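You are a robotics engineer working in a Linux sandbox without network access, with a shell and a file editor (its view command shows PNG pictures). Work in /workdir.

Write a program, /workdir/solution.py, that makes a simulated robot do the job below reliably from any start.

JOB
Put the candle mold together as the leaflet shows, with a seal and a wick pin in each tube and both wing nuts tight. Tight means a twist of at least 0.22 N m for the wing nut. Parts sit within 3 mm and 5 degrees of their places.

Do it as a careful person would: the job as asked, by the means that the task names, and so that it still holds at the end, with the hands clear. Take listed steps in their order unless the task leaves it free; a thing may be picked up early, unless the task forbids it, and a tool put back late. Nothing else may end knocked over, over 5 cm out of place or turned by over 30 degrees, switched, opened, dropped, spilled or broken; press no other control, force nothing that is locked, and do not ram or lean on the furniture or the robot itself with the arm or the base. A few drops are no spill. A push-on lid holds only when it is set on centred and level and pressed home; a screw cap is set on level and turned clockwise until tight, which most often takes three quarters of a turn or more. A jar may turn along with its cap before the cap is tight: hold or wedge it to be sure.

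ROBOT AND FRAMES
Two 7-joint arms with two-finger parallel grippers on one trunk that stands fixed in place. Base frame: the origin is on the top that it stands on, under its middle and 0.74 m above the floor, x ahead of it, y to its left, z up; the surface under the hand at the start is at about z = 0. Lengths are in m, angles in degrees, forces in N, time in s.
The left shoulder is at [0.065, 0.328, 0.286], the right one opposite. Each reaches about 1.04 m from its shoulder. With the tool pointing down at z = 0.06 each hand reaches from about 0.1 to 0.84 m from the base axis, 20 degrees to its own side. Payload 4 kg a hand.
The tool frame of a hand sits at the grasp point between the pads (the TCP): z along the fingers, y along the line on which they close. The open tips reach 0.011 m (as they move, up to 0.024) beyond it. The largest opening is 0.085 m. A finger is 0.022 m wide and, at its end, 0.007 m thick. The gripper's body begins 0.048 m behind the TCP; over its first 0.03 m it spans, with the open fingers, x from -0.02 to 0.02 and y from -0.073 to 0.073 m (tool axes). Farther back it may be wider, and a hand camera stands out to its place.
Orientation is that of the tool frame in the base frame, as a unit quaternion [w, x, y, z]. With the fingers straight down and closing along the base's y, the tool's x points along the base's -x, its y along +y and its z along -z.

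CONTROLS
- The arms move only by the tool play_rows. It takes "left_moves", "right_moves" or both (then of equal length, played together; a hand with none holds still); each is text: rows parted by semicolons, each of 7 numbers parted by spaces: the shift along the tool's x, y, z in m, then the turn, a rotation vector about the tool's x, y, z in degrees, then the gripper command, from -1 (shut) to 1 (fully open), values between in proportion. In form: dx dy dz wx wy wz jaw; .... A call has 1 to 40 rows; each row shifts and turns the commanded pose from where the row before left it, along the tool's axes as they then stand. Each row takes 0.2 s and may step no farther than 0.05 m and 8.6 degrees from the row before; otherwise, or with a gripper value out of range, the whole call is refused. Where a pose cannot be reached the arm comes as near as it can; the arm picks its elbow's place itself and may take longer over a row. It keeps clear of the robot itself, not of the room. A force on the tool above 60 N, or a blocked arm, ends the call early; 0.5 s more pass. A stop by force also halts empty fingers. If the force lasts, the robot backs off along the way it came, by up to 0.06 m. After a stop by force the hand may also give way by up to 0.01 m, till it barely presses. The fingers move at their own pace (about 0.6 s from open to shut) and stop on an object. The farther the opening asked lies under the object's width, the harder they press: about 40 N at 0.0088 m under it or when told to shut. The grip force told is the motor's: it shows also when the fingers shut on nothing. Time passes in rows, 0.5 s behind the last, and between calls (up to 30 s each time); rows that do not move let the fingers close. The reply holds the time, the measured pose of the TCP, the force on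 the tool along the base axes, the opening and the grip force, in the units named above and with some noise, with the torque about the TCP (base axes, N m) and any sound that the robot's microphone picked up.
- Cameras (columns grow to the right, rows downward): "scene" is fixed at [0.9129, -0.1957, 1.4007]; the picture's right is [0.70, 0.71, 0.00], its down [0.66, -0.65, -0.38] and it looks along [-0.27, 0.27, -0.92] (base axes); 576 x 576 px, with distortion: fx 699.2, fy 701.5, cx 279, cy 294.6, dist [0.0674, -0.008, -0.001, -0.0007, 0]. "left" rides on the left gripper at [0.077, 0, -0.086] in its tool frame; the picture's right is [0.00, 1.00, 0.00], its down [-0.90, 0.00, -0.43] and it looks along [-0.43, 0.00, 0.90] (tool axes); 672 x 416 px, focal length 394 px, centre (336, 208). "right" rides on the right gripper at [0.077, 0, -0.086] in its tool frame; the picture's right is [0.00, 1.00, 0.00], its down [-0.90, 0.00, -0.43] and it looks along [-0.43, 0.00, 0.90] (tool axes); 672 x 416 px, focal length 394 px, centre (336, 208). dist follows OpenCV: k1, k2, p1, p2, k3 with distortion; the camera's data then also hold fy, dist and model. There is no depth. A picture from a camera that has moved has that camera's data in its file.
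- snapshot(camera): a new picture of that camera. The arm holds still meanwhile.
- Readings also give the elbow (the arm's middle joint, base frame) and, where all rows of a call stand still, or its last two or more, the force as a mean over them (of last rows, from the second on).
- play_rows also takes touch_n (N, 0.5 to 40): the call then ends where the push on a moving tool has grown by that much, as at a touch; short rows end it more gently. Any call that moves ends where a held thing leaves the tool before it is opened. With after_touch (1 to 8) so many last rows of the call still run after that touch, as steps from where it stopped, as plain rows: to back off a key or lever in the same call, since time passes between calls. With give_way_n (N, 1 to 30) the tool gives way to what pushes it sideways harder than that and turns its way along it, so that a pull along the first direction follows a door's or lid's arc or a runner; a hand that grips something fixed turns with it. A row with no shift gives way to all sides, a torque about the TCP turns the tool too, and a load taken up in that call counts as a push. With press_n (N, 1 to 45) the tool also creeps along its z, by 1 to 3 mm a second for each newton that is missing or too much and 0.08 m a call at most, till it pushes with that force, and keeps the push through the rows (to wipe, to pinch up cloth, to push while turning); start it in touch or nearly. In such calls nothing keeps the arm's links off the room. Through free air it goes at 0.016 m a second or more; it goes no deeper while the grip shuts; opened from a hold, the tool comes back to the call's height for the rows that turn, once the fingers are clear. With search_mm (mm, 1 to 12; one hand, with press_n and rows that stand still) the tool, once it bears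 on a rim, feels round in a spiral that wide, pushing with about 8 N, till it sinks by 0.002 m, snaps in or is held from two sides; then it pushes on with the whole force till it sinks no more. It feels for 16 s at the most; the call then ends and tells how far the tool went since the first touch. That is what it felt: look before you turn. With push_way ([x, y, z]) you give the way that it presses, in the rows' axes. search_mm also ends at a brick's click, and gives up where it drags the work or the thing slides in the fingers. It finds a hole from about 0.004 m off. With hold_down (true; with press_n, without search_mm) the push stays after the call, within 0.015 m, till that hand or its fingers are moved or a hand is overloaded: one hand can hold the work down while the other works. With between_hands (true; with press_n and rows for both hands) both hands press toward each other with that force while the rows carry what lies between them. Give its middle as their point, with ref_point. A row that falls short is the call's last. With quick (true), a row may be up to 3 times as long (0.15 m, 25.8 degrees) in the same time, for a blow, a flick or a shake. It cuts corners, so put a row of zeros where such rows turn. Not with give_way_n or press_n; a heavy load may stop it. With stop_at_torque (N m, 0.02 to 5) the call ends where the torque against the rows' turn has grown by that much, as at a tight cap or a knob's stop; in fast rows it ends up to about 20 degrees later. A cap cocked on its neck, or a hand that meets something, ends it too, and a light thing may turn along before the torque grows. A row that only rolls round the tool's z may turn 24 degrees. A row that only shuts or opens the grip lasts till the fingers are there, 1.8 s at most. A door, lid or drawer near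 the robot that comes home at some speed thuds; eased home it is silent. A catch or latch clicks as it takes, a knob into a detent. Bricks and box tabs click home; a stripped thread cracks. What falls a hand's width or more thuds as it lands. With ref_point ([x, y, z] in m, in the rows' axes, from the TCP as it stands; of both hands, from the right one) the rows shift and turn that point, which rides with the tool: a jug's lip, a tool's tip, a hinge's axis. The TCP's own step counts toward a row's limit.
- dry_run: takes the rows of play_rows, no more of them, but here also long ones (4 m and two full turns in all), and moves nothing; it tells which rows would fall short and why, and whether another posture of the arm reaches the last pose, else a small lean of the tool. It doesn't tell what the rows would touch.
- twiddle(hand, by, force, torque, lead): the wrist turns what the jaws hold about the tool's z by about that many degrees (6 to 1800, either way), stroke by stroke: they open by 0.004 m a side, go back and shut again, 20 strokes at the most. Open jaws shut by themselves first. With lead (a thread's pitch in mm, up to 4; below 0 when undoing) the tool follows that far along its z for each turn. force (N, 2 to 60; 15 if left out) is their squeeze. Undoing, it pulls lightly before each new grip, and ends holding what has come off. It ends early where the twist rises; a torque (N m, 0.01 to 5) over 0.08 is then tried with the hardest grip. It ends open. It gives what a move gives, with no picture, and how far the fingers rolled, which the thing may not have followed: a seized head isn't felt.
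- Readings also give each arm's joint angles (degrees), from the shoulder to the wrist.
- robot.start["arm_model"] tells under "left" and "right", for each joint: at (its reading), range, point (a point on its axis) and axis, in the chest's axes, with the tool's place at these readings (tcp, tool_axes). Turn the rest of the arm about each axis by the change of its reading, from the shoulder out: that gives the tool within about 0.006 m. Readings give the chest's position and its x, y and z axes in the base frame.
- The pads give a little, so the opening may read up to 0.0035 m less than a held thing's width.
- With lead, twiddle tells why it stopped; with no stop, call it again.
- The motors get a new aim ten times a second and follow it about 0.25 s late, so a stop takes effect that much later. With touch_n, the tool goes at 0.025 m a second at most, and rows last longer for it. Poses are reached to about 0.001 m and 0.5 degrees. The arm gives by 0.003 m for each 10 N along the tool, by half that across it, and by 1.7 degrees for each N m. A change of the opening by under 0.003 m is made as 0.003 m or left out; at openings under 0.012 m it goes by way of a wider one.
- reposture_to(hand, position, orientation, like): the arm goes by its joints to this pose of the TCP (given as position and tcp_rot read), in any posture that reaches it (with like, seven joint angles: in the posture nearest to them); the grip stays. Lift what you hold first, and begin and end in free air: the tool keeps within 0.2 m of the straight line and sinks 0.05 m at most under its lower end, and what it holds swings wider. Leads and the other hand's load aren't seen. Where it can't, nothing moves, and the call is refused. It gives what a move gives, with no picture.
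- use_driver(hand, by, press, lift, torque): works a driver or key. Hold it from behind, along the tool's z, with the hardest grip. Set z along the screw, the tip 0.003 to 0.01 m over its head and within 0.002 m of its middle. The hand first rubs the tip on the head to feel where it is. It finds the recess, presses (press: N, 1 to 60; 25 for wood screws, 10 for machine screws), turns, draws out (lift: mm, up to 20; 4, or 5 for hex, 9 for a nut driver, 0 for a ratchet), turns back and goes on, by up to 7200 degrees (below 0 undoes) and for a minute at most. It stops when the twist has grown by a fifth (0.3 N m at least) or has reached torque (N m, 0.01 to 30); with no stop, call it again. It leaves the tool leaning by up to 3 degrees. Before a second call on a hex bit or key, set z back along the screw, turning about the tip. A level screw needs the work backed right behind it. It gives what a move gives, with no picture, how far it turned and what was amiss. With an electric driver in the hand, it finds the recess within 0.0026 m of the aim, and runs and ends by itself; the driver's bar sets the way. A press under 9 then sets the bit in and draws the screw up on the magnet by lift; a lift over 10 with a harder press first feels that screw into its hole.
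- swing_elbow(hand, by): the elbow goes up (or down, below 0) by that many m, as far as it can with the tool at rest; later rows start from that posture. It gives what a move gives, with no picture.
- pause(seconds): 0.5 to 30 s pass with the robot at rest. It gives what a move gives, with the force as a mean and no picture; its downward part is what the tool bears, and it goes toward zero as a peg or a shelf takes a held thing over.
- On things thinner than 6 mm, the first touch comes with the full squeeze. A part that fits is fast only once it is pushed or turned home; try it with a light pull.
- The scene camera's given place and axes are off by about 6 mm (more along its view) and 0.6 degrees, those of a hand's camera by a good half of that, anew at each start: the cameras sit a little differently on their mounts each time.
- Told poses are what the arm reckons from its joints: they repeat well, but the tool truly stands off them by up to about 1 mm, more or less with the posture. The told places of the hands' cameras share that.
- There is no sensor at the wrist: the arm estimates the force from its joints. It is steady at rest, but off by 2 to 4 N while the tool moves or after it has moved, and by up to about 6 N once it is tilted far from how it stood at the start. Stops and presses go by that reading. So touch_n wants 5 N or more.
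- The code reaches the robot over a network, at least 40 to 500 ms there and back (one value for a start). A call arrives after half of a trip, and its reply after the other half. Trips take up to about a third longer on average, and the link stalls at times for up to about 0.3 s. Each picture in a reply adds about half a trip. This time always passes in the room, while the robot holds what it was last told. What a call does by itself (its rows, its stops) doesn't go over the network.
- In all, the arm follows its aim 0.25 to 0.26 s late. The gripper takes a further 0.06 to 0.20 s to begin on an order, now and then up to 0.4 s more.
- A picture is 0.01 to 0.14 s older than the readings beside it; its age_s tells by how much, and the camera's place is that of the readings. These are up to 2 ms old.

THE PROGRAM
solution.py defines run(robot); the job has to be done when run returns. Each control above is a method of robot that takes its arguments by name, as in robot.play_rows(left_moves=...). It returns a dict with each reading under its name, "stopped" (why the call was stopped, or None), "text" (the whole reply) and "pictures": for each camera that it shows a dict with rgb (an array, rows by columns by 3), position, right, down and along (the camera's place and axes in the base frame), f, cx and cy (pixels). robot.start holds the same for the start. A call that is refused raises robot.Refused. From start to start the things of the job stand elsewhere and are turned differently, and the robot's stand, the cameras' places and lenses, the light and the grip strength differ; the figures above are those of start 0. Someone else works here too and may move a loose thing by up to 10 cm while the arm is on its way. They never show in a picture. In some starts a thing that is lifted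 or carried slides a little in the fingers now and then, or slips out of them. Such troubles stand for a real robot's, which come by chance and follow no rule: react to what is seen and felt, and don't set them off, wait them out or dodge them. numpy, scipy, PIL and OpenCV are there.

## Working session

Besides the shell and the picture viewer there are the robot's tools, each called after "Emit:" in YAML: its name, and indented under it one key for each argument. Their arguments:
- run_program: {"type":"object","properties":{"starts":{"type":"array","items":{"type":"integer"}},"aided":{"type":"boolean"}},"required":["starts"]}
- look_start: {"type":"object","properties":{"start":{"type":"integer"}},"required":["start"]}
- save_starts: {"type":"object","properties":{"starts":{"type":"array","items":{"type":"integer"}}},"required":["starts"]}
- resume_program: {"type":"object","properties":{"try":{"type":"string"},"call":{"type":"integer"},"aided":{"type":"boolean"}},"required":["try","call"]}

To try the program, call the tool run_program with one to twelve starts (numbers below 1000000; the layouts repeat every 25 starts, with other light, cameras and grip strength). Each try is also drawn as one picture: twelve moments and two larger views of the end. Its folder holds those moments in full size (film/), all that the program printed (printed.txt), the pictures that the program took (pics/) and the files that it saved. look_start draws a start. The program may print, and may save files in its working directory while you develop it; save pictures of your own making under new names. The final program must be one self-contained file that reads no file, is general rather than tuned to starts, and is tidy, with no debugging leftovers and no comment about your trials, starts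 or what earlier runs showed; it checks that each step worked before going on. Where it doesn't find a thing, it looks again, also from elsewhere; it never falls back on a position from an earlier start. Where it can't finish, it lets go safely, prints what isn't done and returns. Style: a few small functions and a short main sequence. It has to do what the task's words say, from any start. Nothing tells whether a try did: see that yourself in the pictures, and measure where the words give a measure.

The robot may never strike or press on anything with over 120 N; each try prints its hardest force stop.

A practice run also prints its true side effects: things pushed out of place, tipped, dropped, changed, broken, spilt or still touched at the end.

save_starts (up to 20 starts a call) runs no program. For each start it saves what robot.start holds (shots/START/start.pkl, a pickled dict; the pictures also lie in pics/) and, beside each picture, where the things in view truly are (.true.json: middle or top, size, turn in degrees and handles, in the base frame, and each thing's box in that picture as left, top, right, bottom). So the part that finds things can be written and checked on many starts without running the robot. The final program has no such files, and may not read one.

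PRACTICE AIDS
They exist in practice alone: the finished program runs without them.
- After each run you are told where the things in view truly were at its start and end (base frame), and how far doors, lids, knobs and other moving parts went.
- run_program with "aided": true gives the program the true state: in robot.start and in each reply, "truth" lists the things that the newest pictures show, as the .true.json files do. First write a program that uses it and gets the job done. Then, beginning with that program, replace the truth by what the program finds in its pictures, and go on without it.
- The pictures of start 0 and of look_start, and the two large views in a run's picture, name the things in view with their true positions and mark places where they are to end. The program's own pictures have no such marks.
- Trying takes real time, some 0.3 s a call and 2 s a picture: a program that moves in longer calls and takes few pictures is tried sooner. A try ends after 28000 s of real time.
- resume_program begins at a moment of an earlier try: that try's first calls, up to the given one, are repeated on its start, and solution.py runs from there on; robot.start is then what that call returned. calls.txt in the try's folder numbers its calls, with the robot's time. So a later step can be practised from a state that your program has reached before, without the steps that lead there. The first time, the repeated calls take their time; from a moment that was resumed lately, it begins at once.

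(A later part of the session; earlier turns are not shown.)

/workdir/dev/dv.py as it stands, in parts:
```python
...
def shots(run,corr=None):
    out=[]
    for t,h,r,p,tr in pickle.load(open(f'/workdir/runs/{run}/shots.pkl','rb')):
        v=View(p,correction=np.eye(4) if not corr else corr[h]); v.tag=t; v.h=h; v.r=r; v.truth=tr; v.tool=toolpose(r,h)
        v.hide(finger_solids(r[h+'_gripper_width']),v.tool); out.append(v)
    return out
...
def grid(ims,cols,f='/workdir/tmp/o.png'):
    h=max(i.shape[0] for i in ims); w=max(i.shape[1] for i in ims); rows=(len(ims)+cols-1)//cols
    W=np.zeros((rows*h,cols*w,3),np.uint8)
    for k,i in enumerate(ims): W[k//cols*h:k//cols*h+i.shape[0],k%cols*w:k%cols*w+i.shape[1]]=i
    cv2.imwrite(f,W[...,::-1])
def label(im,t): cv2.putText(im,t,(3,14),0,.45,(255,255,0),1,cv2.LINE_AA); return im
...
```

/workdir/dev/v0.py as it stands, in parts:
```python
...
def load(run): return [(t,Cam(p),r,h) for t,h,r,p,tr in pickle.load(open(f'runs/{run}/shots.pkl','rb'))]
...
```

```bash
cd /workdir; for r in 005 006 007 008 009 010 011 012 013 014 015; do python - <<E
import pickle,os
f='runs/${r}_start0/shots.pkl'
print('$r',[s[0] for s in pickle.load(open(f,'rb'))] if os.path.exists(f) else None)
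E
done; sed -n 1,200p runs/010_start0/solution.py | grep -n "def run" ; awk '/^def run/,0' runs/007_start0/solution.py; awk '/^def run/,0' runs/008_start0/solution.py
```

```text
005 ['base', 'base', 'base', 'base', 'base', 'base', 'base', 'base', 'base', 'side', 'side', 'side', 'side']
006 ['leaf', 'leaf', 'leaf', 'leaf', 'leaf', 'leaf', 'side', 'side', 'side', 'side']
007 ['grip', 'grip', 'grip', 'f', 'grip', 'f', 'f', 'leaf', 'leaf', 'leaf', 'leaf', 'post', 'post', 'pin', 'seal', 'washer', 'tube', 'tube']
008 ['base', 'base', 'base', 'base', 'base', 'base', 'pan', 'pan', 'pan', 'seal', 'seal', 'seal', 'seal', 'base', 'base', 'base', 'base', 'base', 'base', 'nut', 'nut', 'nut', 'nut', 'nut', 'nut', 'nut', 'washer', 'washer', 'pin', 'pin', 'pin', 'post', 'post', 'post', 'tube', 'tube']
009 ['pre', 'held', 'target', 'over', 'pressed', 'pulled', 'placed', 'pre', 'held', 'held', 'over', 'touched', 'pressed', 'held', 'placed', 'pre', 'held', 'held', 'over', 'touched', 'pressed', 'held', 'placed']
010 ['pre', 'held', 'target', 'over', 'placed', 'pre', 'held', 'held', 'over', 'in', 'open', 'placed', 'placed', 'placed', 'pre', 'held', 'held', 'over', 'placed', 'pre', 'held', 'held', 'target', 'over', 'in', 'placed', 'pre', 'held', 'held', 'over', 'placed']
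011 ['pre', 'over', 'z', 'z', 'z', 'z', 'z', 'z', 'z', 'placed', 'pre', 'over', 'z', 'placed']
012 ['pre', 'held', 'held', 'over', 'placed', 'nut', 'at', 'held', 'held', 'down', 'open', 'up', 'held', 'held', 'over', 'on']
013 ['turn', 'turn', 'turn', 'open', 'turn', 'turn', 'turn']
014 ['turn', 'turn']
015 ['turn', 'turn', 'turn', 'turn', 'turn', 'turn', 'turn', 'turn', 'turn', 'turn']
def run(robot):
    shots=[];L=Arm0(robot,'left',shots);R=Arm0(robot,'right',shots)
    R.go(shifted(R.aim,[0,0,0.36-R.aim[2,3]]));L.go(shifted(L.aim,[0,0,0.38-L.aim[2,3]]))
    R.natural(tool_pose([0.42,-0.35,0.38],90))
    L.natural(tool_pose([0.5,0.45,0.38],-90))
    L.take(robot.swing_elbow(hand='left',by=0.3)); L.show('swing'); print(L.r['text'][:200])
    R.take(robot.swing_elbow(hand='right',by=0.3)); R.show('swing')
    # left looks at right gripper
    R.travel(tool_pose([0.5,-0.2,0.30],0))
    L.travel(tool_pose([0.5,0.1,0.33],-90,60))
    L.travel(tool_pose([0.5,0.05,0.34],-90,100)); L.snap('grip')
    R.travel(tool_pose([0.5,-0.2,0.30],-90)); L.snap('grip')
    R.go(R.aim,jaw=-0.06,extra=3); L.snap('grip'); R.snap('f')
    R.travel(tool_pose([0.5,-0.2,0.30],90),jaw=-1); L.snap('grip'); R.snap('f')
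    R.go(R.aim,jaw=1,extra=3); R.snap('f')
    L.travel(tool_pose([0.5,0.45,0.38],-90))
    u=np.array([0.616,0.788,0]);v=np.array([-0.788,0.616,0]);c=np.array([0.525,0.175,0])
    for a,z in[(-0.08,0.2),(0.08,0.2),(0.08,0.1),(-0.08,0.1)]:
        R.look(c+u*a+v*(0.16+z*0.5)+[0,0,z],0.26,142,50,'leaf')
    R.travel(tool_pose([0.5,0.1,0.3],52))
    R.look(c-u*0.135+[0,0,0.125],0.19,232,-30,'post',0.28)
    R.look(c-u*0.135+[0,0,0.125],0.19,322,-30,'post',0.28)
    R.look([0.424,-0.01,0.13],0.19,322,-30,'pin',0.28)
    R.look([0.437,-0.082,0.018],0.22,300,-30,'seal',0.28)
    R.look([0.362,-0.148,0.018],0.2,290,-30,'washer',0.28)
    R.look([0.226,-0.064,0.1],0.2,90,0,'tube',0.28)
    R.look([0.226,-0.064,0.1],0.22,60,25,'tube',0.28)
    R.travel(tool_pose([0.42,-0.35,0.3],90))
    pickle.dump(shots,open('shots.pkl','wb'))
def run(robot):
    shots=[];L=Arm0(robot,'left',shots);R=Arm0(robot,'right',shots)
    R.go(shifted(R.aim,[0,0,0.36-R.aim[2,3]]));L.go(shifted(L.aim,[0,0,0.38-L.aim[2,3]]))
    R.natural(tool_pose([0.42,-0.35,0.38],90))
    L.natural(tool_pose([0.5,0.45,0.38],-90))
    u=np.array([0.613,0.79,0]);v=np.array([-0.79,0.613,0]);c=np.array([0.511,0.192,0.025])
    for s,t in[(232,0),(280,20),(322,25),(0,10),(52,0),(100,15)]: L.look(c,0.31,s,t,'base')
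    L.look([0.60,0.12,0.02],0.26,322,25,'pan',0.25)
    L.look([0.60,0.12,0.02],0.26,322,-10,'pan',0.25)
    L.look([0.66,0.19,0.02],0.26,232,0,'pan',0.25)
    for s,t in[(232,0),(322,0),(322,25),(30,20)]: L.look([0.751,0.129,0.01],0.17,s,t if s!=232 else -15,'seal')
    L.travel(tool_pose([0.5,0.45,0.38],-90),0.25)
    for s,t in[(-60,0),(-10,20),(52,25),(100,10),(142,0),(190,0)]: R.look(c,0.31,s,t,'base')
    R.travel(tool_pose([0.3,-0.2,0.3],190))
    for s,t in[(190,0),(140,-20),(100,15),(50,20),(0,0),(-50,15),(-90,-25)]: R.look([0.287,-0.194,0.007],0.16,s,t,'nut')
    R.look([0.362,-0.148,0.02],0.18,-70,-20,'washer')
    R.look([0.362,-0.148,0.02],0.18,-70,10,'washer')
    R.look([0.424,-0.01,0.13],0.17,322,-30,'pin',0.28)
    R.look([0.424,-0.01,0.13],0.17,20,0,'pin')
    R.look([0.424,-0.01,0.13],0.17,110,0,'pin')
    R.look(c-u*0.138+[0,0,0.11],0.17,110,0,'post')
    R.look(c-u*0.138+[0,0,0.11],0.17,20,0,'post')
    R.look(c-u*0.138+[0,0,0.11],0.17,322,-30,'post')
    R.look([0.226,-0.064,0.1],0.2,0,0,'tube',0.28)
    R.look([0.226,-0.064,0.1],0.2,120,-10,'tube',0.28)
    R.travel(tool_pose([0.42,-0.35,0.3],90))
    pickle.dump(shots,open('shots.pkl','wb'))
```

```bash
cd /workdir; cat > tmp/c.py <<'E'
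import sys; sys.path.insert(0,'dev')
from dv import *
S=shots('010_start0'); T=shots('012_start0')
ims=[label(cv2.resize(v.rgb.clip(0,255).astype(np.uint8),None,fx=.7,fy=.7,interpolation=cv2.INTER_AREA),'%d %s'%(k,v.tag)) for k,v in [(k,S[k]) for k in (1,3,5,6,8,11,16,17,18,21,24,28)]+[(k,T[k]) for k in (3,6,15)]]
grid(ims,3)
E
python tmp/c.py; awk '/^def run/,0' runs/010_start0/solution.py
```

```text
def run(robot):
    shots=[];L=Arm1(robot,'left',shots);R=Arm1(robot,'right',shots)
    try:
        R.go(shifted(R.aim,[0,0,0.36-R.aim[2,3]]));L.go(shifted(L.aim,[0,0,0.38-L.aim[2,3]]))
        R.natural(tool_pose([0.42,-0.25,0.38],0))
        L.natural(tool_pose([0.5,0.55,0.38],-90))
        rel=R.pick(SEAL,pose([.437,-.082,.009]),-38,0.008,0.0346,0.052)
        ring=[-.087,0,.014]; c=carry(B0,ring)
        R.travel(tool_pose([*carry(B0,ring)[:2],0.19],7),0.21)
        R.go(tool_pose([*carry(B0,ring)[:2],0.10],7))
        B=R.base(SEAL,rel)
        put(R,carry(B,ring),rel,7,(0.025,0.01))
        R.grip(jaw(0.046)); R.go(shifted(R.pose,[0,0,0.06])); v=R.view('placed')
        S,sh=locate([v],SEAL,B@pose(ring),(2,2,0.1),0); print('seal',desc(inverse(B)@S),sh); truth(R,c)
        rel=R.pick(PIN,pose([.424,-.010,.009]),-38,0.120,0.0128,0.035,hover=0.22,lift=0.33)
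        R.travel(tool_pose([*carry(B0,ring)[:2],0.21],-38))
        rel=R.inhand(PIN,rel)
        T=put(R,S[:3,3],rel,-38,(0.035,0.022)); R.view('in'); truth(R,c)
        R.grip(jaw(0.03)); R.view('open'); truth(R,c); R.go(shifted(R.pose,[0,0,0.04]))
        for i in range(3):
            v=R.view('placed'); truth(R,c)
            H,sh=locate([v],PIN,S,(6,6,0.1),0,12); print('head',desc(inverse(S)@H),sh); robot.pause(seconds=8)
        rel=R.pick(TUBE,pose([.356,.040,.009]),52,0.075,0.04,0.06,hover=0.22,lift=0.29)
        R.travel(tool_pose([*carry(B0,ring)[:2],0.29],-38))
        rel=R.inhand(TUBE,rel)
        put(R,carry(S,[0,0,.003]),rel,-38,(0.15,0.04,0.02))
        R.grip(jaw(0.06)); R.go(shifted(R.pose,[0,0,0.09])); v=R.view('placed'); truth(R,c)
        H,sh=locate([v],PIN,S,(6,6,0.1),0,12); print('head',desc(inverse(S)@H),sh)
        rel=R.pick(PAN,pose([.602,.121,.0175])@turn(Z,52.25),52.25,0.002,0.054,0.075,hover=0.22,lift=0.23,tilt=(0,0,2))
        R.travel(tool_pose([*B0[:2,3],0.23],52.25)); rel=R.inhand(PAN,rel); B=R.base(PAN,rel)
        put(R,carry(B0,[0,0,.117]),rel,52.25,(0.04,0.025))
        R.view('in'); truth(R,B0[:3,3],0.1)
        R.grip(jaw(0.075)); R.go(shifted(R.pose,[0,0,0.12])); v=R.view('placed'); truth(R,B0[:3,3],0.1)
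        P,sh=locate([v],PAN,B0@pose([0,0,.117]),3,2); print('pan',desc(inverse(B0)@P),sh)
        rel=R.pick(WASHER,pose([.362,-.148,.0195]),-38,-0.002,0.024,0.045,hover=0.19,lift=0.21)
        st=carry(B0,[-.138,0,.120])
        R.travel(tool_pose([*st[:2],0.21],52.25)); rel=R.inhand(WASHER,rel)
        put(R,st,rel,52.25,(0.035,0.022))
        R.grip(jaw(0.04)); R.go(shifted(R.pose,[0,0,0.06])); v=R.view('placed'); truth(R,st,0.1)
        W,sh=locate([v],WASHER,pose(st),3,2); print('washer',desc(inverse(B0)@W),sh)
    finally: finish(shots)
```

View /workdir/tmp/o.png

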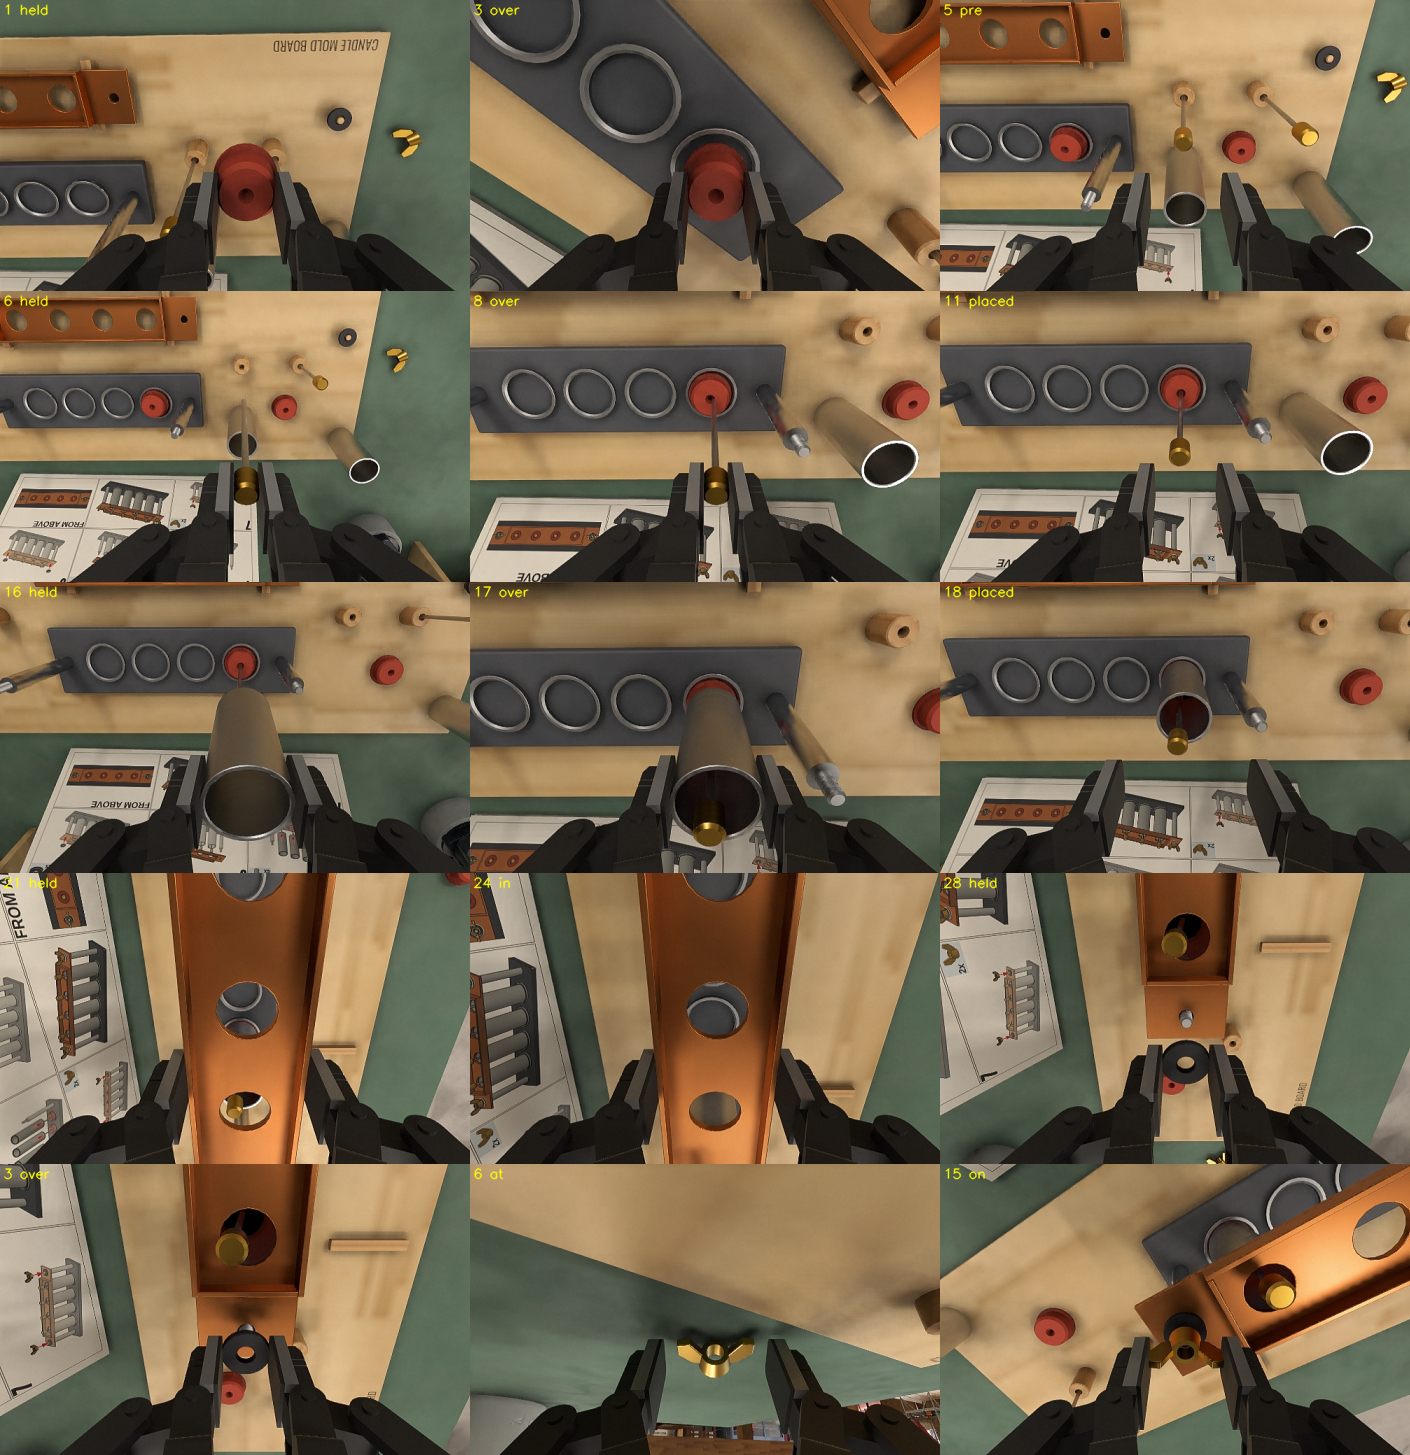

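```bash
cd /workdir; for r in 012 013 015; do echo == $r; awk '/^def run/,0' runs/${r}_start0/solution.py | cut -c1-220; cut -c1-210 runs/${r}_start0/printed.txt | sed 's/ q \[.*//' | tail -42; done
```

```text
== 012
def run(robot):
    shots=[];L=Arm1(robot,'left',shots);R=Arm1(robot,'right',shots)
    try:
        R.jaw=jaw(0.045)
        rel=R.pick(WASHER,pose([.362,-.148,.0195]),-38,-0.0015,0.024,0.045,hover=0.19,lift=0.21)
        st=carry(B0,[-.138,0,.122])
        R.travel(tool_pose([*st[:2],0.21],52.25))
        F,sh=locate([R.view('held')],WASHER,R.pose@pose([0,0,.0225])@turn(X,180),(1,0.5,1),0,6,axes=R.pose); rel=inverse(R.pose)@F; print(desc(rel),sh)
        put(R,st,rel,52.25,(0.035,0.02))
        R.grip(jaw(0.04)); R.go(shifted(R.pose,[0,0,0.06])); v=R.view('placed'); truth(R,st,0.02)
        F=pose([.2856,-.2049,.0088])@turn(Z,174.9)@turn(X,98.2)
        a=heading(F[:3,2]); print('axis heading',a)
        R.jaw=jaw(0.05)
        T=tool_pose(carry(F,[0,0,.0165]),a,-35)
        R.travel(shifted(T,[0,0,0.17]),0.22)
        R.go(shifted(T,[0,0,0.07])); v=R.view('nut'); F,sh=locate([v],NUT,F,(3,3,0.3),(0.3,0.3,3),8,axes=np.eye(4)); print('nut',desc(F),sh); truth(R,F[:3,3])
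        a=heading(F[:3,2]); g=carry(F,[0,0,.0165]); print('g',g)
        T=tool_pose([0,0,0],a,-35); corner=T[:3,:3]@[0.011,0,tip_reach(0.036)]
        T=shifted(T,np.array([g[0],g[1],0.0005])-corner+0.002*unit(F[:3,2]*[1,1,0]))
        R.go(shifted(T,[0,0,0.02])); R.go(T,step=0.01); R.view('at'); R.grip(-1); rel=inverse(R.pose)@F
        R.go(shifted(R.pose,[0,0,0.05])); rel=R.inhand(NUT,rel); truth(R,F[:3,3],.05)
        spot=np.array([.45,-.25,0.0]); T=tool_pose([0,0,0],a,58); N=T@rel; print('nut at place',desc(N))
        low=carry(N,NUT.corners)[:,2].min(); T=shifted(T,spot-[*N[:2,3],low])
        R.travel(shifted(T,[0,0,0.05]),0.1); rel=R.inhand(NUT,rel); truth(R,spot,.05)
        R.go(shifted(T,[0,0,0.01]));R.go(shifted(T,[0,0,0.001]),step=0.005); R.view('down'); truth(R,spot,.05)
        R.grip(jaw(0.055)); R.view('open'); truth(R,spot,.05);R.go(shifted(R.pose,[0,0,0.08]))
        R.travel(tool_pose([*spot[:2],0.12],a)); v=R.view('up'); truth(R,spot,.05)
        F,sh=locate([v],NUT,pose(spot)@turn(Z,a+90),(3,3,0.3),(0,0,5),8); print('nut',desc(F),sh)
        a=heading(F[:3,0])-90; T=tool_pose(carry(F,[0,0,0.0115+tip_reach(.036)]),a)
        R.go(shifted(T,[0,0,0.025]),jaw=jaw(0.048)); R.go(T,step=0.01); R.grip(-1); rel=inverse(R.pose)@F
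        R.go(shifted(R.pose,[0,0,0.18])); R.inhand(NUT,rel)
        R.travel(tool_pose([*st[:2],0.21],52.25+60)); R.view('held'); truth(R,st,.02)
        put(R,st+[0,0,0.009],rel,112,(0.03,0.01)); R.view('on'); truth(R,st,.02); print(R.r['text'])
    finally: finish(shots)
grip right 172.4 [0.4481, -0.2672, 0.0224] err [-0.2  0.1  0.2] [0.1 0.1 0.1] F [1.2, -0.3, 0.0] T [-0.06, 0.35, 0.42] w 0.0548 0.0
    TRUE wing nut [0.45, -0.248, 0.011] 175.0 0 [0.0, 0.022]
go right 173.9 [0.4481, -0.2674, 0.103] err [ 0.3 -0.3  0.4] [-0.1 -0.1 -0. ] F [1.6, -0.6, 0.5] T [-0.05, 0.25, 0.39] w 0.0548 0.0
go right 176.5 [0.45, -0.2506, 0.1199] err [ 0.  -0.6 -0.1] [ 0.2 -0.  -0.2] F [1.8, 0.5, -0.8] T [-0.21, 0.4, 0.17] w 0.0548 0.1
    TRUE wing nut [0.45, -0.248, 0.011] 175.0 0 [0.0, 0.022]
nut p [ 449.8 -247.5    0.1] tilt 0.0 toward -88 yaw 175.2 0.9461262772894713
go right 178.0 [0.4503, -0.2469, 0.0592] err [ 0.5  0.6 -0.5] [ 0.2 -0.   0. ] F [0.8, -1.3, 0.3] T [0.01, 0.2, 0.22] w 0.0475 0.1
go right 179.5 [0.4503, -0.2476, 0.0342] err [ 0.5 -0.1 -0.5] [ 0.2 -0.   0. ] F [-0.1, 0.8, 1.3] T [-0.23, 0.0, 0.32] w 0.0475 0.0
grip right 181.0 [0.45, -0.248, 0.0346] err [ 0.2 -0.5 -0.1] [-0.2  0.4  0. ] F [-0.7, 0.0, 2.5] T [-0.14, -0.16, 0.15] w 0.036 39.8
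go right 182.8 [0.4495, -0.2462, 0.2154] err [-0.5  1.8  0.8] [-0.1 -0.4 -0.1] F [0.2, -1.2, 0.4] T [0.19, 0.28, 0.07] w 0.036 39.9
held 0.89027522489278 p [ 0.2 -0.3 34.5] tilt 179.5 toward 29 yaw -90.0 -> p [ 0.7  0.2 32.6] tilt 179.7 toward 132 yaw -90.0
go right 186.3 [0.4277, 0.0823, 0.2097] err [ 1.4 -0.7 -0.3] [-0.2  0.1  0.1] F [-0.2, -1.5, 1.1] T [0.14, 0.06, 0.24] w 0.036 39.7
    TRUE fiber washer [0.427, 0.083, 0.134] 143.0 0 [0.132, 0.136]
    TRUE wing nut [0.428, 0.083, 0.187] -158.0 0 [0.176, 0.198]
T p [426.7  82.6 174.5] tilt 179.5 toward 83 yaw 112.0
go right 187.6 [0.4271, 0.0827, 0.2041] err [ 0.4  0.1 -0.4] [0.1 0.2 0.2] F [-0.2, -2.4, 0.9] T [0.21, 0.07, 0.17] w 0.036 40.2
go right 188.6 [0.4268, 0.0823, 0.1849] err [ 0.1 -0.3  0.4] [-0.1 -0.3 -0.2] F [-0.1, -0.7, -0.9] T [0.01, 0.09, -0.01] w 0.036 39.9
go right 190.2 [0.4267, 0.0826, 0.1755] err [ 0. -0.  5.] [ 0.1  0.1 -0.2] F [0.1, -1.4, 1.4] T [0.11, -0.08, 0.06] w 0.036 39.5
stopped in row 4 (right hand): the force on the tool changed by as much as was asked; the commanded pose now lies on the row's line, as far along as the tool got
    TRUE fiber washer [0.427, 0.083, 0.134] 143.0 0 [0.132, 0.136]
    TRUE wing nut [0.427, 0.083, 0.153] -158.0 0 [0.142, 0.164]
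time_s: 190.2
left_position: [0.5, 0.5498, 0.3797]
left_tcp_rot: [0.0, -0.706, 0.708, 0.001]
left_wrist_force: [0.9, 0.2, -0.6]
left_torque: [0.05, 0.1, 0.0]
left_gripper_width: 0.0853
left_grasp_force: 0.1
left_joint angles: [-21.0, 25.0, 10.1, 61.1, -4.2, 94.3, 120.0]
left_elbow: [0.225, 0.3991, 0.6672]
right_position: [0.4267, 0.0826, 0.1755]
right_tcp_rot: [-0.003, 0.558, 0.83, 0.003]
right_wrist_force: [0.1, -1.4, 1.4]
right_torque: [0.11, -0.08, 0.06]
right_gripper_width: 0.036
right_grasp_force: 39.5
right_joint angles: [28.6, 44.4, -37.8, 74.4, 26.8, 69.6, 44.9]
right_elbow: [0.319, -0.196, 0.589]
right joints allow a turn about the tool's z of: [280.0, -150.0]
chest position: [0.0001, -0.0, 0.2858]
chest axes: [[1.0, 0.0, 0.0], [0.0, 1.0, 0.0], [0.0, 0.0, 1.0]]
stopped in row 4 (right hand): the force on the tool changed by as much as was asked; the commanded pose now lies on the row's line, as far along as the tool got
== 013
def run(robot):
    shots=[];L=Arm1(robot,'left',shots);R=Arm1(robot,'right',shots)
    st=carry(B0,[-.138,0,.122])
    try:
        R.jaw=-1
        for i in range(3):
            roll(R,90,press_n=4); R.view('turn'); truth(R,st,.02)
        R.grip(jaw(0.046)); R.view('open'); truth(R,st,.02)
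        for i in range(14):
            roll(R,-180,tag='back'); R.grip(-1); roll(R,180,0.0006,stop_at_torque=0.3); s=R.r['stopped']; R.view('turn'); truth(R,st,.02)
            if s: break
            R.grip(jaw(0.046))
        R.still(4)
    finally: finish(shots)
roll right 193.5 [0.4276, 0.083, 0.1759] err [ 1.1 -0.5 -0.5] [-0.3 -0.1 90.2] F [1.2, 0.2, 3.8] T [-0.46, -0.06, 0.24] w 0.036 39.5
    ["right joints allow a turn about the tool's z of: [180.0, -240.0]"]
    TRUE fiber washer [0.427, 0.082, 0.134] 145.0 0 [0.132, 0.136]
    TRUE wing nut [0.427, 0.083, 0.152] 112.0 0 [0.141, 0.163]
roll right 196.9 [0.427, 0.0821, 0.1756] err [ 0.5 -1.4 -0.8] [   0.6    0.2 -179.6] F [1.6, -3.4, 4.7] T [-0.27, 0.24, 0.08] w 0.036 40.1
    ["right joints allow a turn about the tool's z of: [90.0, -330.0]"]
    TRUE fiber washer [0.427, 0.082, 0.134] 145.0 0 [0.132, 0.136]
    TRUE wing nut [0.427, 0.083, 0.152] 22.0 0 [0.141, 0.163]
roll right 200.3 [0.426, 0.0825, 0.1752] err [-0.5 -1.  -1.2] [  0.2   0.1 -89.8] F [-0.1, -5.1, 1.8] T [0.09, 0.13, 0.21] w 0.036 39.3
    ["right joints allow a turn about the tool's z of: [0.0, -360.0]"]
    TRUE fiber washer [0.427, 0.082, 0.134] 145.0 0 [0.132, 0.136]
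    TRUE wing nut [0.427, 0.083, 0.152] -68.0 0 [0.141, 0.163]
grip right 201.8 [0.4267, 0.0833, 0.1751] err [ 0.2 -0.2 -1.3] [  0.2   0.1 -89.7] F [-0.6, -1.8, 0.1] T [0.24, 0.01, 0.18] w 0.0455 0.1
    TRUE fiber washer [0.427, 0.082, 0.134] 145.0 0 [0.132, 0.136]
    TRUE wing nut [0.427, 0.083, 0.152] -68.0 0 [0.141, 0.163]
back right 205.1 [0.4266, 0.0833, 0.1753] err [ 0.1 -0.2 -1.1] [-0.  -0.1 90. ] F [-0.7, -0.7, 1.6] T [-0.1, 0.01, 0.03] w 0.0455 0.0
    ["right joints allow a turn about the tool's z of: [180.0, -240.0]"]
grip right 206.6 [0.4267, 0.0828, 0.1753] err [ 0.2 -0.7 -1.1] [-0.2 -0.2 90.2] F [-0.4, -3.3, 2.3] T [-0.14, 0.0, 0.01] w 0.036 40.2
roll right 210.0 [0.4269, 0.083, 0.1746] err [ 0.4 -0.5 -1.8] [  0.2  -0.2 -89.4] F [2.4, -4.9, 1.8] T [0.04, 0.27, 0.13] w 0.036 39.8
    ["right joints allow a turn about the tool's z of: [10.0, -360.0]"]
    TRUE fiber washer [0.427, 0.082, 0.134] 145.0 0 [0.132, 0.136]
    TRUE wing nut [0.427, 0.083, 0.151] 112.0 0 [0.14, 0.162]
grip right 211.6 [0.4262, 0.0838, 0.1747] err [-0.3  0.3 -1.7] [  0.2  -0.2 -89.8] F [1.6, -1.3, 1.4] T [0.16, 0.26, 0.11] w 0.0455 0.0
back right 214.5 [0.4267, 0.0836, 0.1741] err [ 0.2  0.1 -2.3] [-0.2  0.  89.9] F [-0.3, -3.1, 0.7] T [0.44, 0.03, 0.18] w 0.0455 0.1
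    ["right joints allow a turn about the tool's z of: [180.0, -240.0]"]
grip right 216.1 [0.4269, 0.083, 0.1742] err [ 0.4 -0.5 -2.2] [-0.4 -0.  90. ] F [1.1, -4.0, 2.0] T [0.13, 0.18, 0.21] w 0.036 39.9
roll right 219.1 [0.4265, 0.0827, 0.1736] err [ 0.  -0.8 -2.8] [  0.2   0.1 -89.5] F [-1.2, -3.6, 1.1] T [-0.36, -0.19, 0.26] w 0.036 40.2
    ["right joints allow a turn about the tool's z of: [10.0, -360.0]"]
    TRUE fiber washer [0.427, 0.082, 0.134] 145.0 0 [0.131, 0.136]
    TRUE wing nut [0.427, 0.083, 0.15] -69.0 0 [0.139, 0.161]
grip right 221.2 [0.4265, 0.0829, 0.1737] err [ 0.  -0.6 -2.7] [  0.2  -0.1 -89.1] F [0.1, 0.9, 0.8] T [-0.16, 0.04, 0.18] w 0.0455 0.1
back right 224.2 [0.4264, 0.0836, 0.1738] err [-0.1  0.1 -2.6] [-0.2 -0.2 90.2] F [-1.7, 0.1, -0.5] T [-0.25, -0.12, -0.05] w 0.0455 0.1
    ["right joints allow a turn about the tool's z of: [180.0, -240.0]"]
grip right 225.8 [0.4268, 0.0828, 0.1741] err [ 0.3 -0.7 -2.3] [-0.2 -0.2 90.3] F [-0.9, -1.8, -0.4] T [-0.4, -0.11, -0.07] w 0.036 39.8
roll right 230.2 [0.4267, 0.0829, 0.1732] err [ 0.2 -0.6 -3.2] [  0.2  -0.2 -90.9] F [0.2, -2.9, 3.8] T [0.16, 0.21, 0.17] w 0.036 39.4
    ["right joints allow a turn about the tool's z of: [10.0, -360.0]", 'stopped in row 10 (right hand): the torque grew by the amount asked; the commanded pose is now the measured one']
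    TRUE fiber washer [0.427, 0.082, 0.134] 145.0 0 [0.131, 0.136]
    TRUE wing nut [0.427, 0.083, 0.15] 112.0 0 [0.139, 0.161]
still right 231.9 [0.4267, 0.0829, 0.1732] err [ 0.2 -0.6 -3.2] [  0.2  -0.2 -91. ] F [0.2, -1.5, 3.7] T [0.18, 0.19, 0.17] w 0.036 40.2
== 015
def run(robot):
    shots=[];L=Arm1(robot,'left',shots);R=Arm1(robot,'right',shots)
    st=carry(B0,[-.138,0,.122])
    try:
        R.jaw=jaw(0.046); R.go(tool_pose([0.4265,0.083,0.170],23+90-90)); 
        R.view('turn'); truth(R,st,.02)
        done=False
        for i in range(7):
            R.grip(-1)
            for k in range(9):
                a=heading(R.pose[:3,0])
                R.take(robot.play_rows(right_moves='0 0 0.00007 0 0 20 -1;0 0 0 0 0 0 -1;0 0 0 0 0 0 -1'))
                extra=[l for l in R.r['text'].split('\n') if not l.startswith(('left','right','chest','time'))]
                print(i,k,'turned %.1f'%wrapped(a-heading(R.pose[:3,0])),R.r['right_position'],R.r['right_torque'],R.r['right_wrist_force'],R.r['right_gripper_width'],extra)
                if abs(R.r['right_torque'][2])>0.4: R.view('turn'); truth(R,st,.02); done+=1
                if done>4: return
            R.view('turn'); truth(R,st,.02)
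            R.grip(jaw(0.046)); roll(R,-180,tag='back')
    finally: finish(shots)
2 2 turned 20.2 [0.427, 0.0828, 0.1679] [0.09, 0.25, 0.07] [1.4, -3.8, 0.4] 0.036 []
2 3 turned 19.6 [0.4269, 0.0827, 0.1679] [-0.16, 0.57, 0.01] [3.5, -2.2, -0.3] 0.036 []
2 4 turned 20.2 [0.4267, 0.0827, 0.1678] [-0.2, 0.24, 0.11] [2.3, -2.0, 0.9] 0.036 []
2 5 turned 20.0 [0.4266, 0.0826, 0.1677] [0.12, 0.08, 0.14] [0.7, -5.3, 2.4] 0.036 []
2 6 turned 20.0 [0.4264, 0.0827, 0.1676] [-0.15, 0.03, 0.17] [-1.3, -4.3, 1.1] 0.036 []
2 7 turned 20.2 [0.4263, 0.0828, 0.1676] [-0.08, 0.17, 0.03] [-1.6, -5.5, 1.6] 0.036 []
2 8 turned 20.0 [0.4263, 0.083, 0.1675] [0.0, 0.14, 0.11] [-1.7, -6.1, 3.1] 0.036 []
    TRUE fiber washer [0.426, 0.083, 0.132] 144.0 0 [0.13, 0.134]
    TRUE wing nut [0.427, 0.083, 0.145] -67.0 0 [0.134, 0.156]
grip right 352.6 [0.4262, 0.0831, 0.1675] err [-0.3  0.1 -2.5] [  -0.4    0.1 -179.6] F [0.2, -0.3, 0.6] T [0.03, 0.04, 0.09] w 0.0455 0.1
back right 355.8 [0.4265, 0.0832, 0.1666] err [ 0.   0.2 -3.4] [0.1 0.  0.4] F [1.2, 0.8, -0.5] T [-0.33, 0.13, 0.19] w 0.0455 0.0
    ["right joints allow a turn about the tool's z of: [190.0, -240.0]"]
grip right 357.4 [0.4264, 0.0832, 0.167] err [-0.1  0.2 -3. ] [0.1 0.  0.4] F [1.2, 0.7, -0.2] T [-0.32, 0.14, 0.2] w 0.036 39.8
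3 0 turned 20.0 [0.4265, 0.0833, 0.1669] [0.05, 0.27, 0.07] [1.0, -0.5, -0.1] 0.036 []
3 1 turned 19.9 [0.4265, 0.0833, 0.1668] [0.17, 0.22, 0.02] [0.7, -0.8, 1.9] 0.036 []
3 2 turned 20.2 [0.4265, 0.0833, 0.1667] [-0.21, 0.1, 0.05] [0.6, 0.3, 1.1] 0.036 []
3 3 turned 19.8 [0.4266, 0.0833, 0.1666] [-0.48, -0.09, 0.06] [-0.7, 2.3, 0.1] 0.036 []
3 4 turned 19.4 [0.4266, 0.0835, 0.1666] [-0.1, 0.13, 0.48] [0.1, -0.1, 1.6] 0.036 []
    TRUE fiber washer [0.426, 0.083, 0.132] 144.0 0 [0.13, 0.134]
    TRUE wing nut [0.427, 0.083, 0.145] -166.0 0 [0.134, 0.156]
3 5 turned 20.2 [0.4267, 0.0834, 0.1663] [0.18, 0.05, 0.16] [0.3, -1.3, -1.2] 0.036 []
3 6 turned 20.8 [0.4264, 0.0829, 0.1659] [-0.13, 0.41, -0.36] [5.2, -0.1, 1.8] 0.032 []
3 7 turned 19.8 [0.4267, 0.0834, 0.1696] [-0.22, -0.08, -0.09] [-0.5, -1.6, 0.3] 0.004 ['stopped in row 3 (right hand): the held thing left the tool; the commanded pose is now the measured one']
3 8 turned 19.7 [0.4268, 0.0832, 0.1695] [-0.09, 0.0, 0.13] [0.0, -1.5, -0.8] 0.004 []
    TRUE fiber washer [0.426, 0.083, 0.132] 144.0 0 [0.13, 0.134]
    TRUE wing nut [0.427, 0.083, 0.145] -157.0 0 [0.134, 0.156]
grip right 373.2 [0.4269, 0.0833, 0.1685] err [ 0.4  0.3 -1.5] [  -0.     0.2 -179.4] F [-0.6, -1.3, 0.8] T [0.08, 0.02, 0.01] w 0.046 0.1
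back right 376.2 [0.4269, 0.0833, 0.1683] err [ 0.4  0.3 -1.7] [-0.1  0.1  0.4] F [-1.1, 0.0, -0.9] T [-0.12, 0.0, 0.04] w 0.046 0.2
    ["right joints allow a turn about the tool's z of: [190.0, -240.0]"]
grip right 377.7 [0.4276, 0.0835, 0.1701] err [1.1 0.5 0.1] [0.  0.4 0.4] F [-0.3, -0.3, 2.0] T [-0.11, 0.05, 0.0] w 0.004 36.2
4 0 turned 19.6 [0.4277, 0.0831, 0.1701] [0.02, 0.11, 0.43] [-0.3, -2.7, 4.0] 0.004 []
    TRUE fiber washer [0.426, 0.083, 0.132] 144.0 0 [0.13, 0.134]
    TRUE wing nut [0.427, 0.083, 0.145] -177.0 0 [0.134, 0.156]
4 1 turned 19.4 [0.4274, 0.0829, 0.1702] [-0.14, -0.05, 0.77] [0.7, -2.8, 3.6] 0.0045 []
    TRUE fiber washer [0.426, 0.083, 0.132] 144.0 0 [0.13, 0.134]
    TRUE wing nut [0.427, 0.083, 0.145] 165.0 0 [0.134, 0.156]
4 2 turned 19.5 [0.4273, 0.0828, 0.1703] [-0.24, -0.29, 0.82] [-0.7, -1.9, 4.9] 0.008 []
    TRUE fiber washer [0.426, 0.083, 0.132] 144.0 0 [0.13, 0.134]
    TRUE wing nut [0.427, 0.083, 0.145] 154.0 0 [0.134, 0.156]
4 3 turned 19.5 [0.4268, 0.083, 0.1701] [-0.07, 0.16, 1.25] [-0.9, -2.5, 3.8] 0.0127 []
    TRUE fiber washer [0.426, 0.083, 0.132] 144.0 0 [0.13, 0.134]
    TRUE wing nut [0.427, 0.083, 0.145] 146.0 0 [0.134, 0.156]
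```

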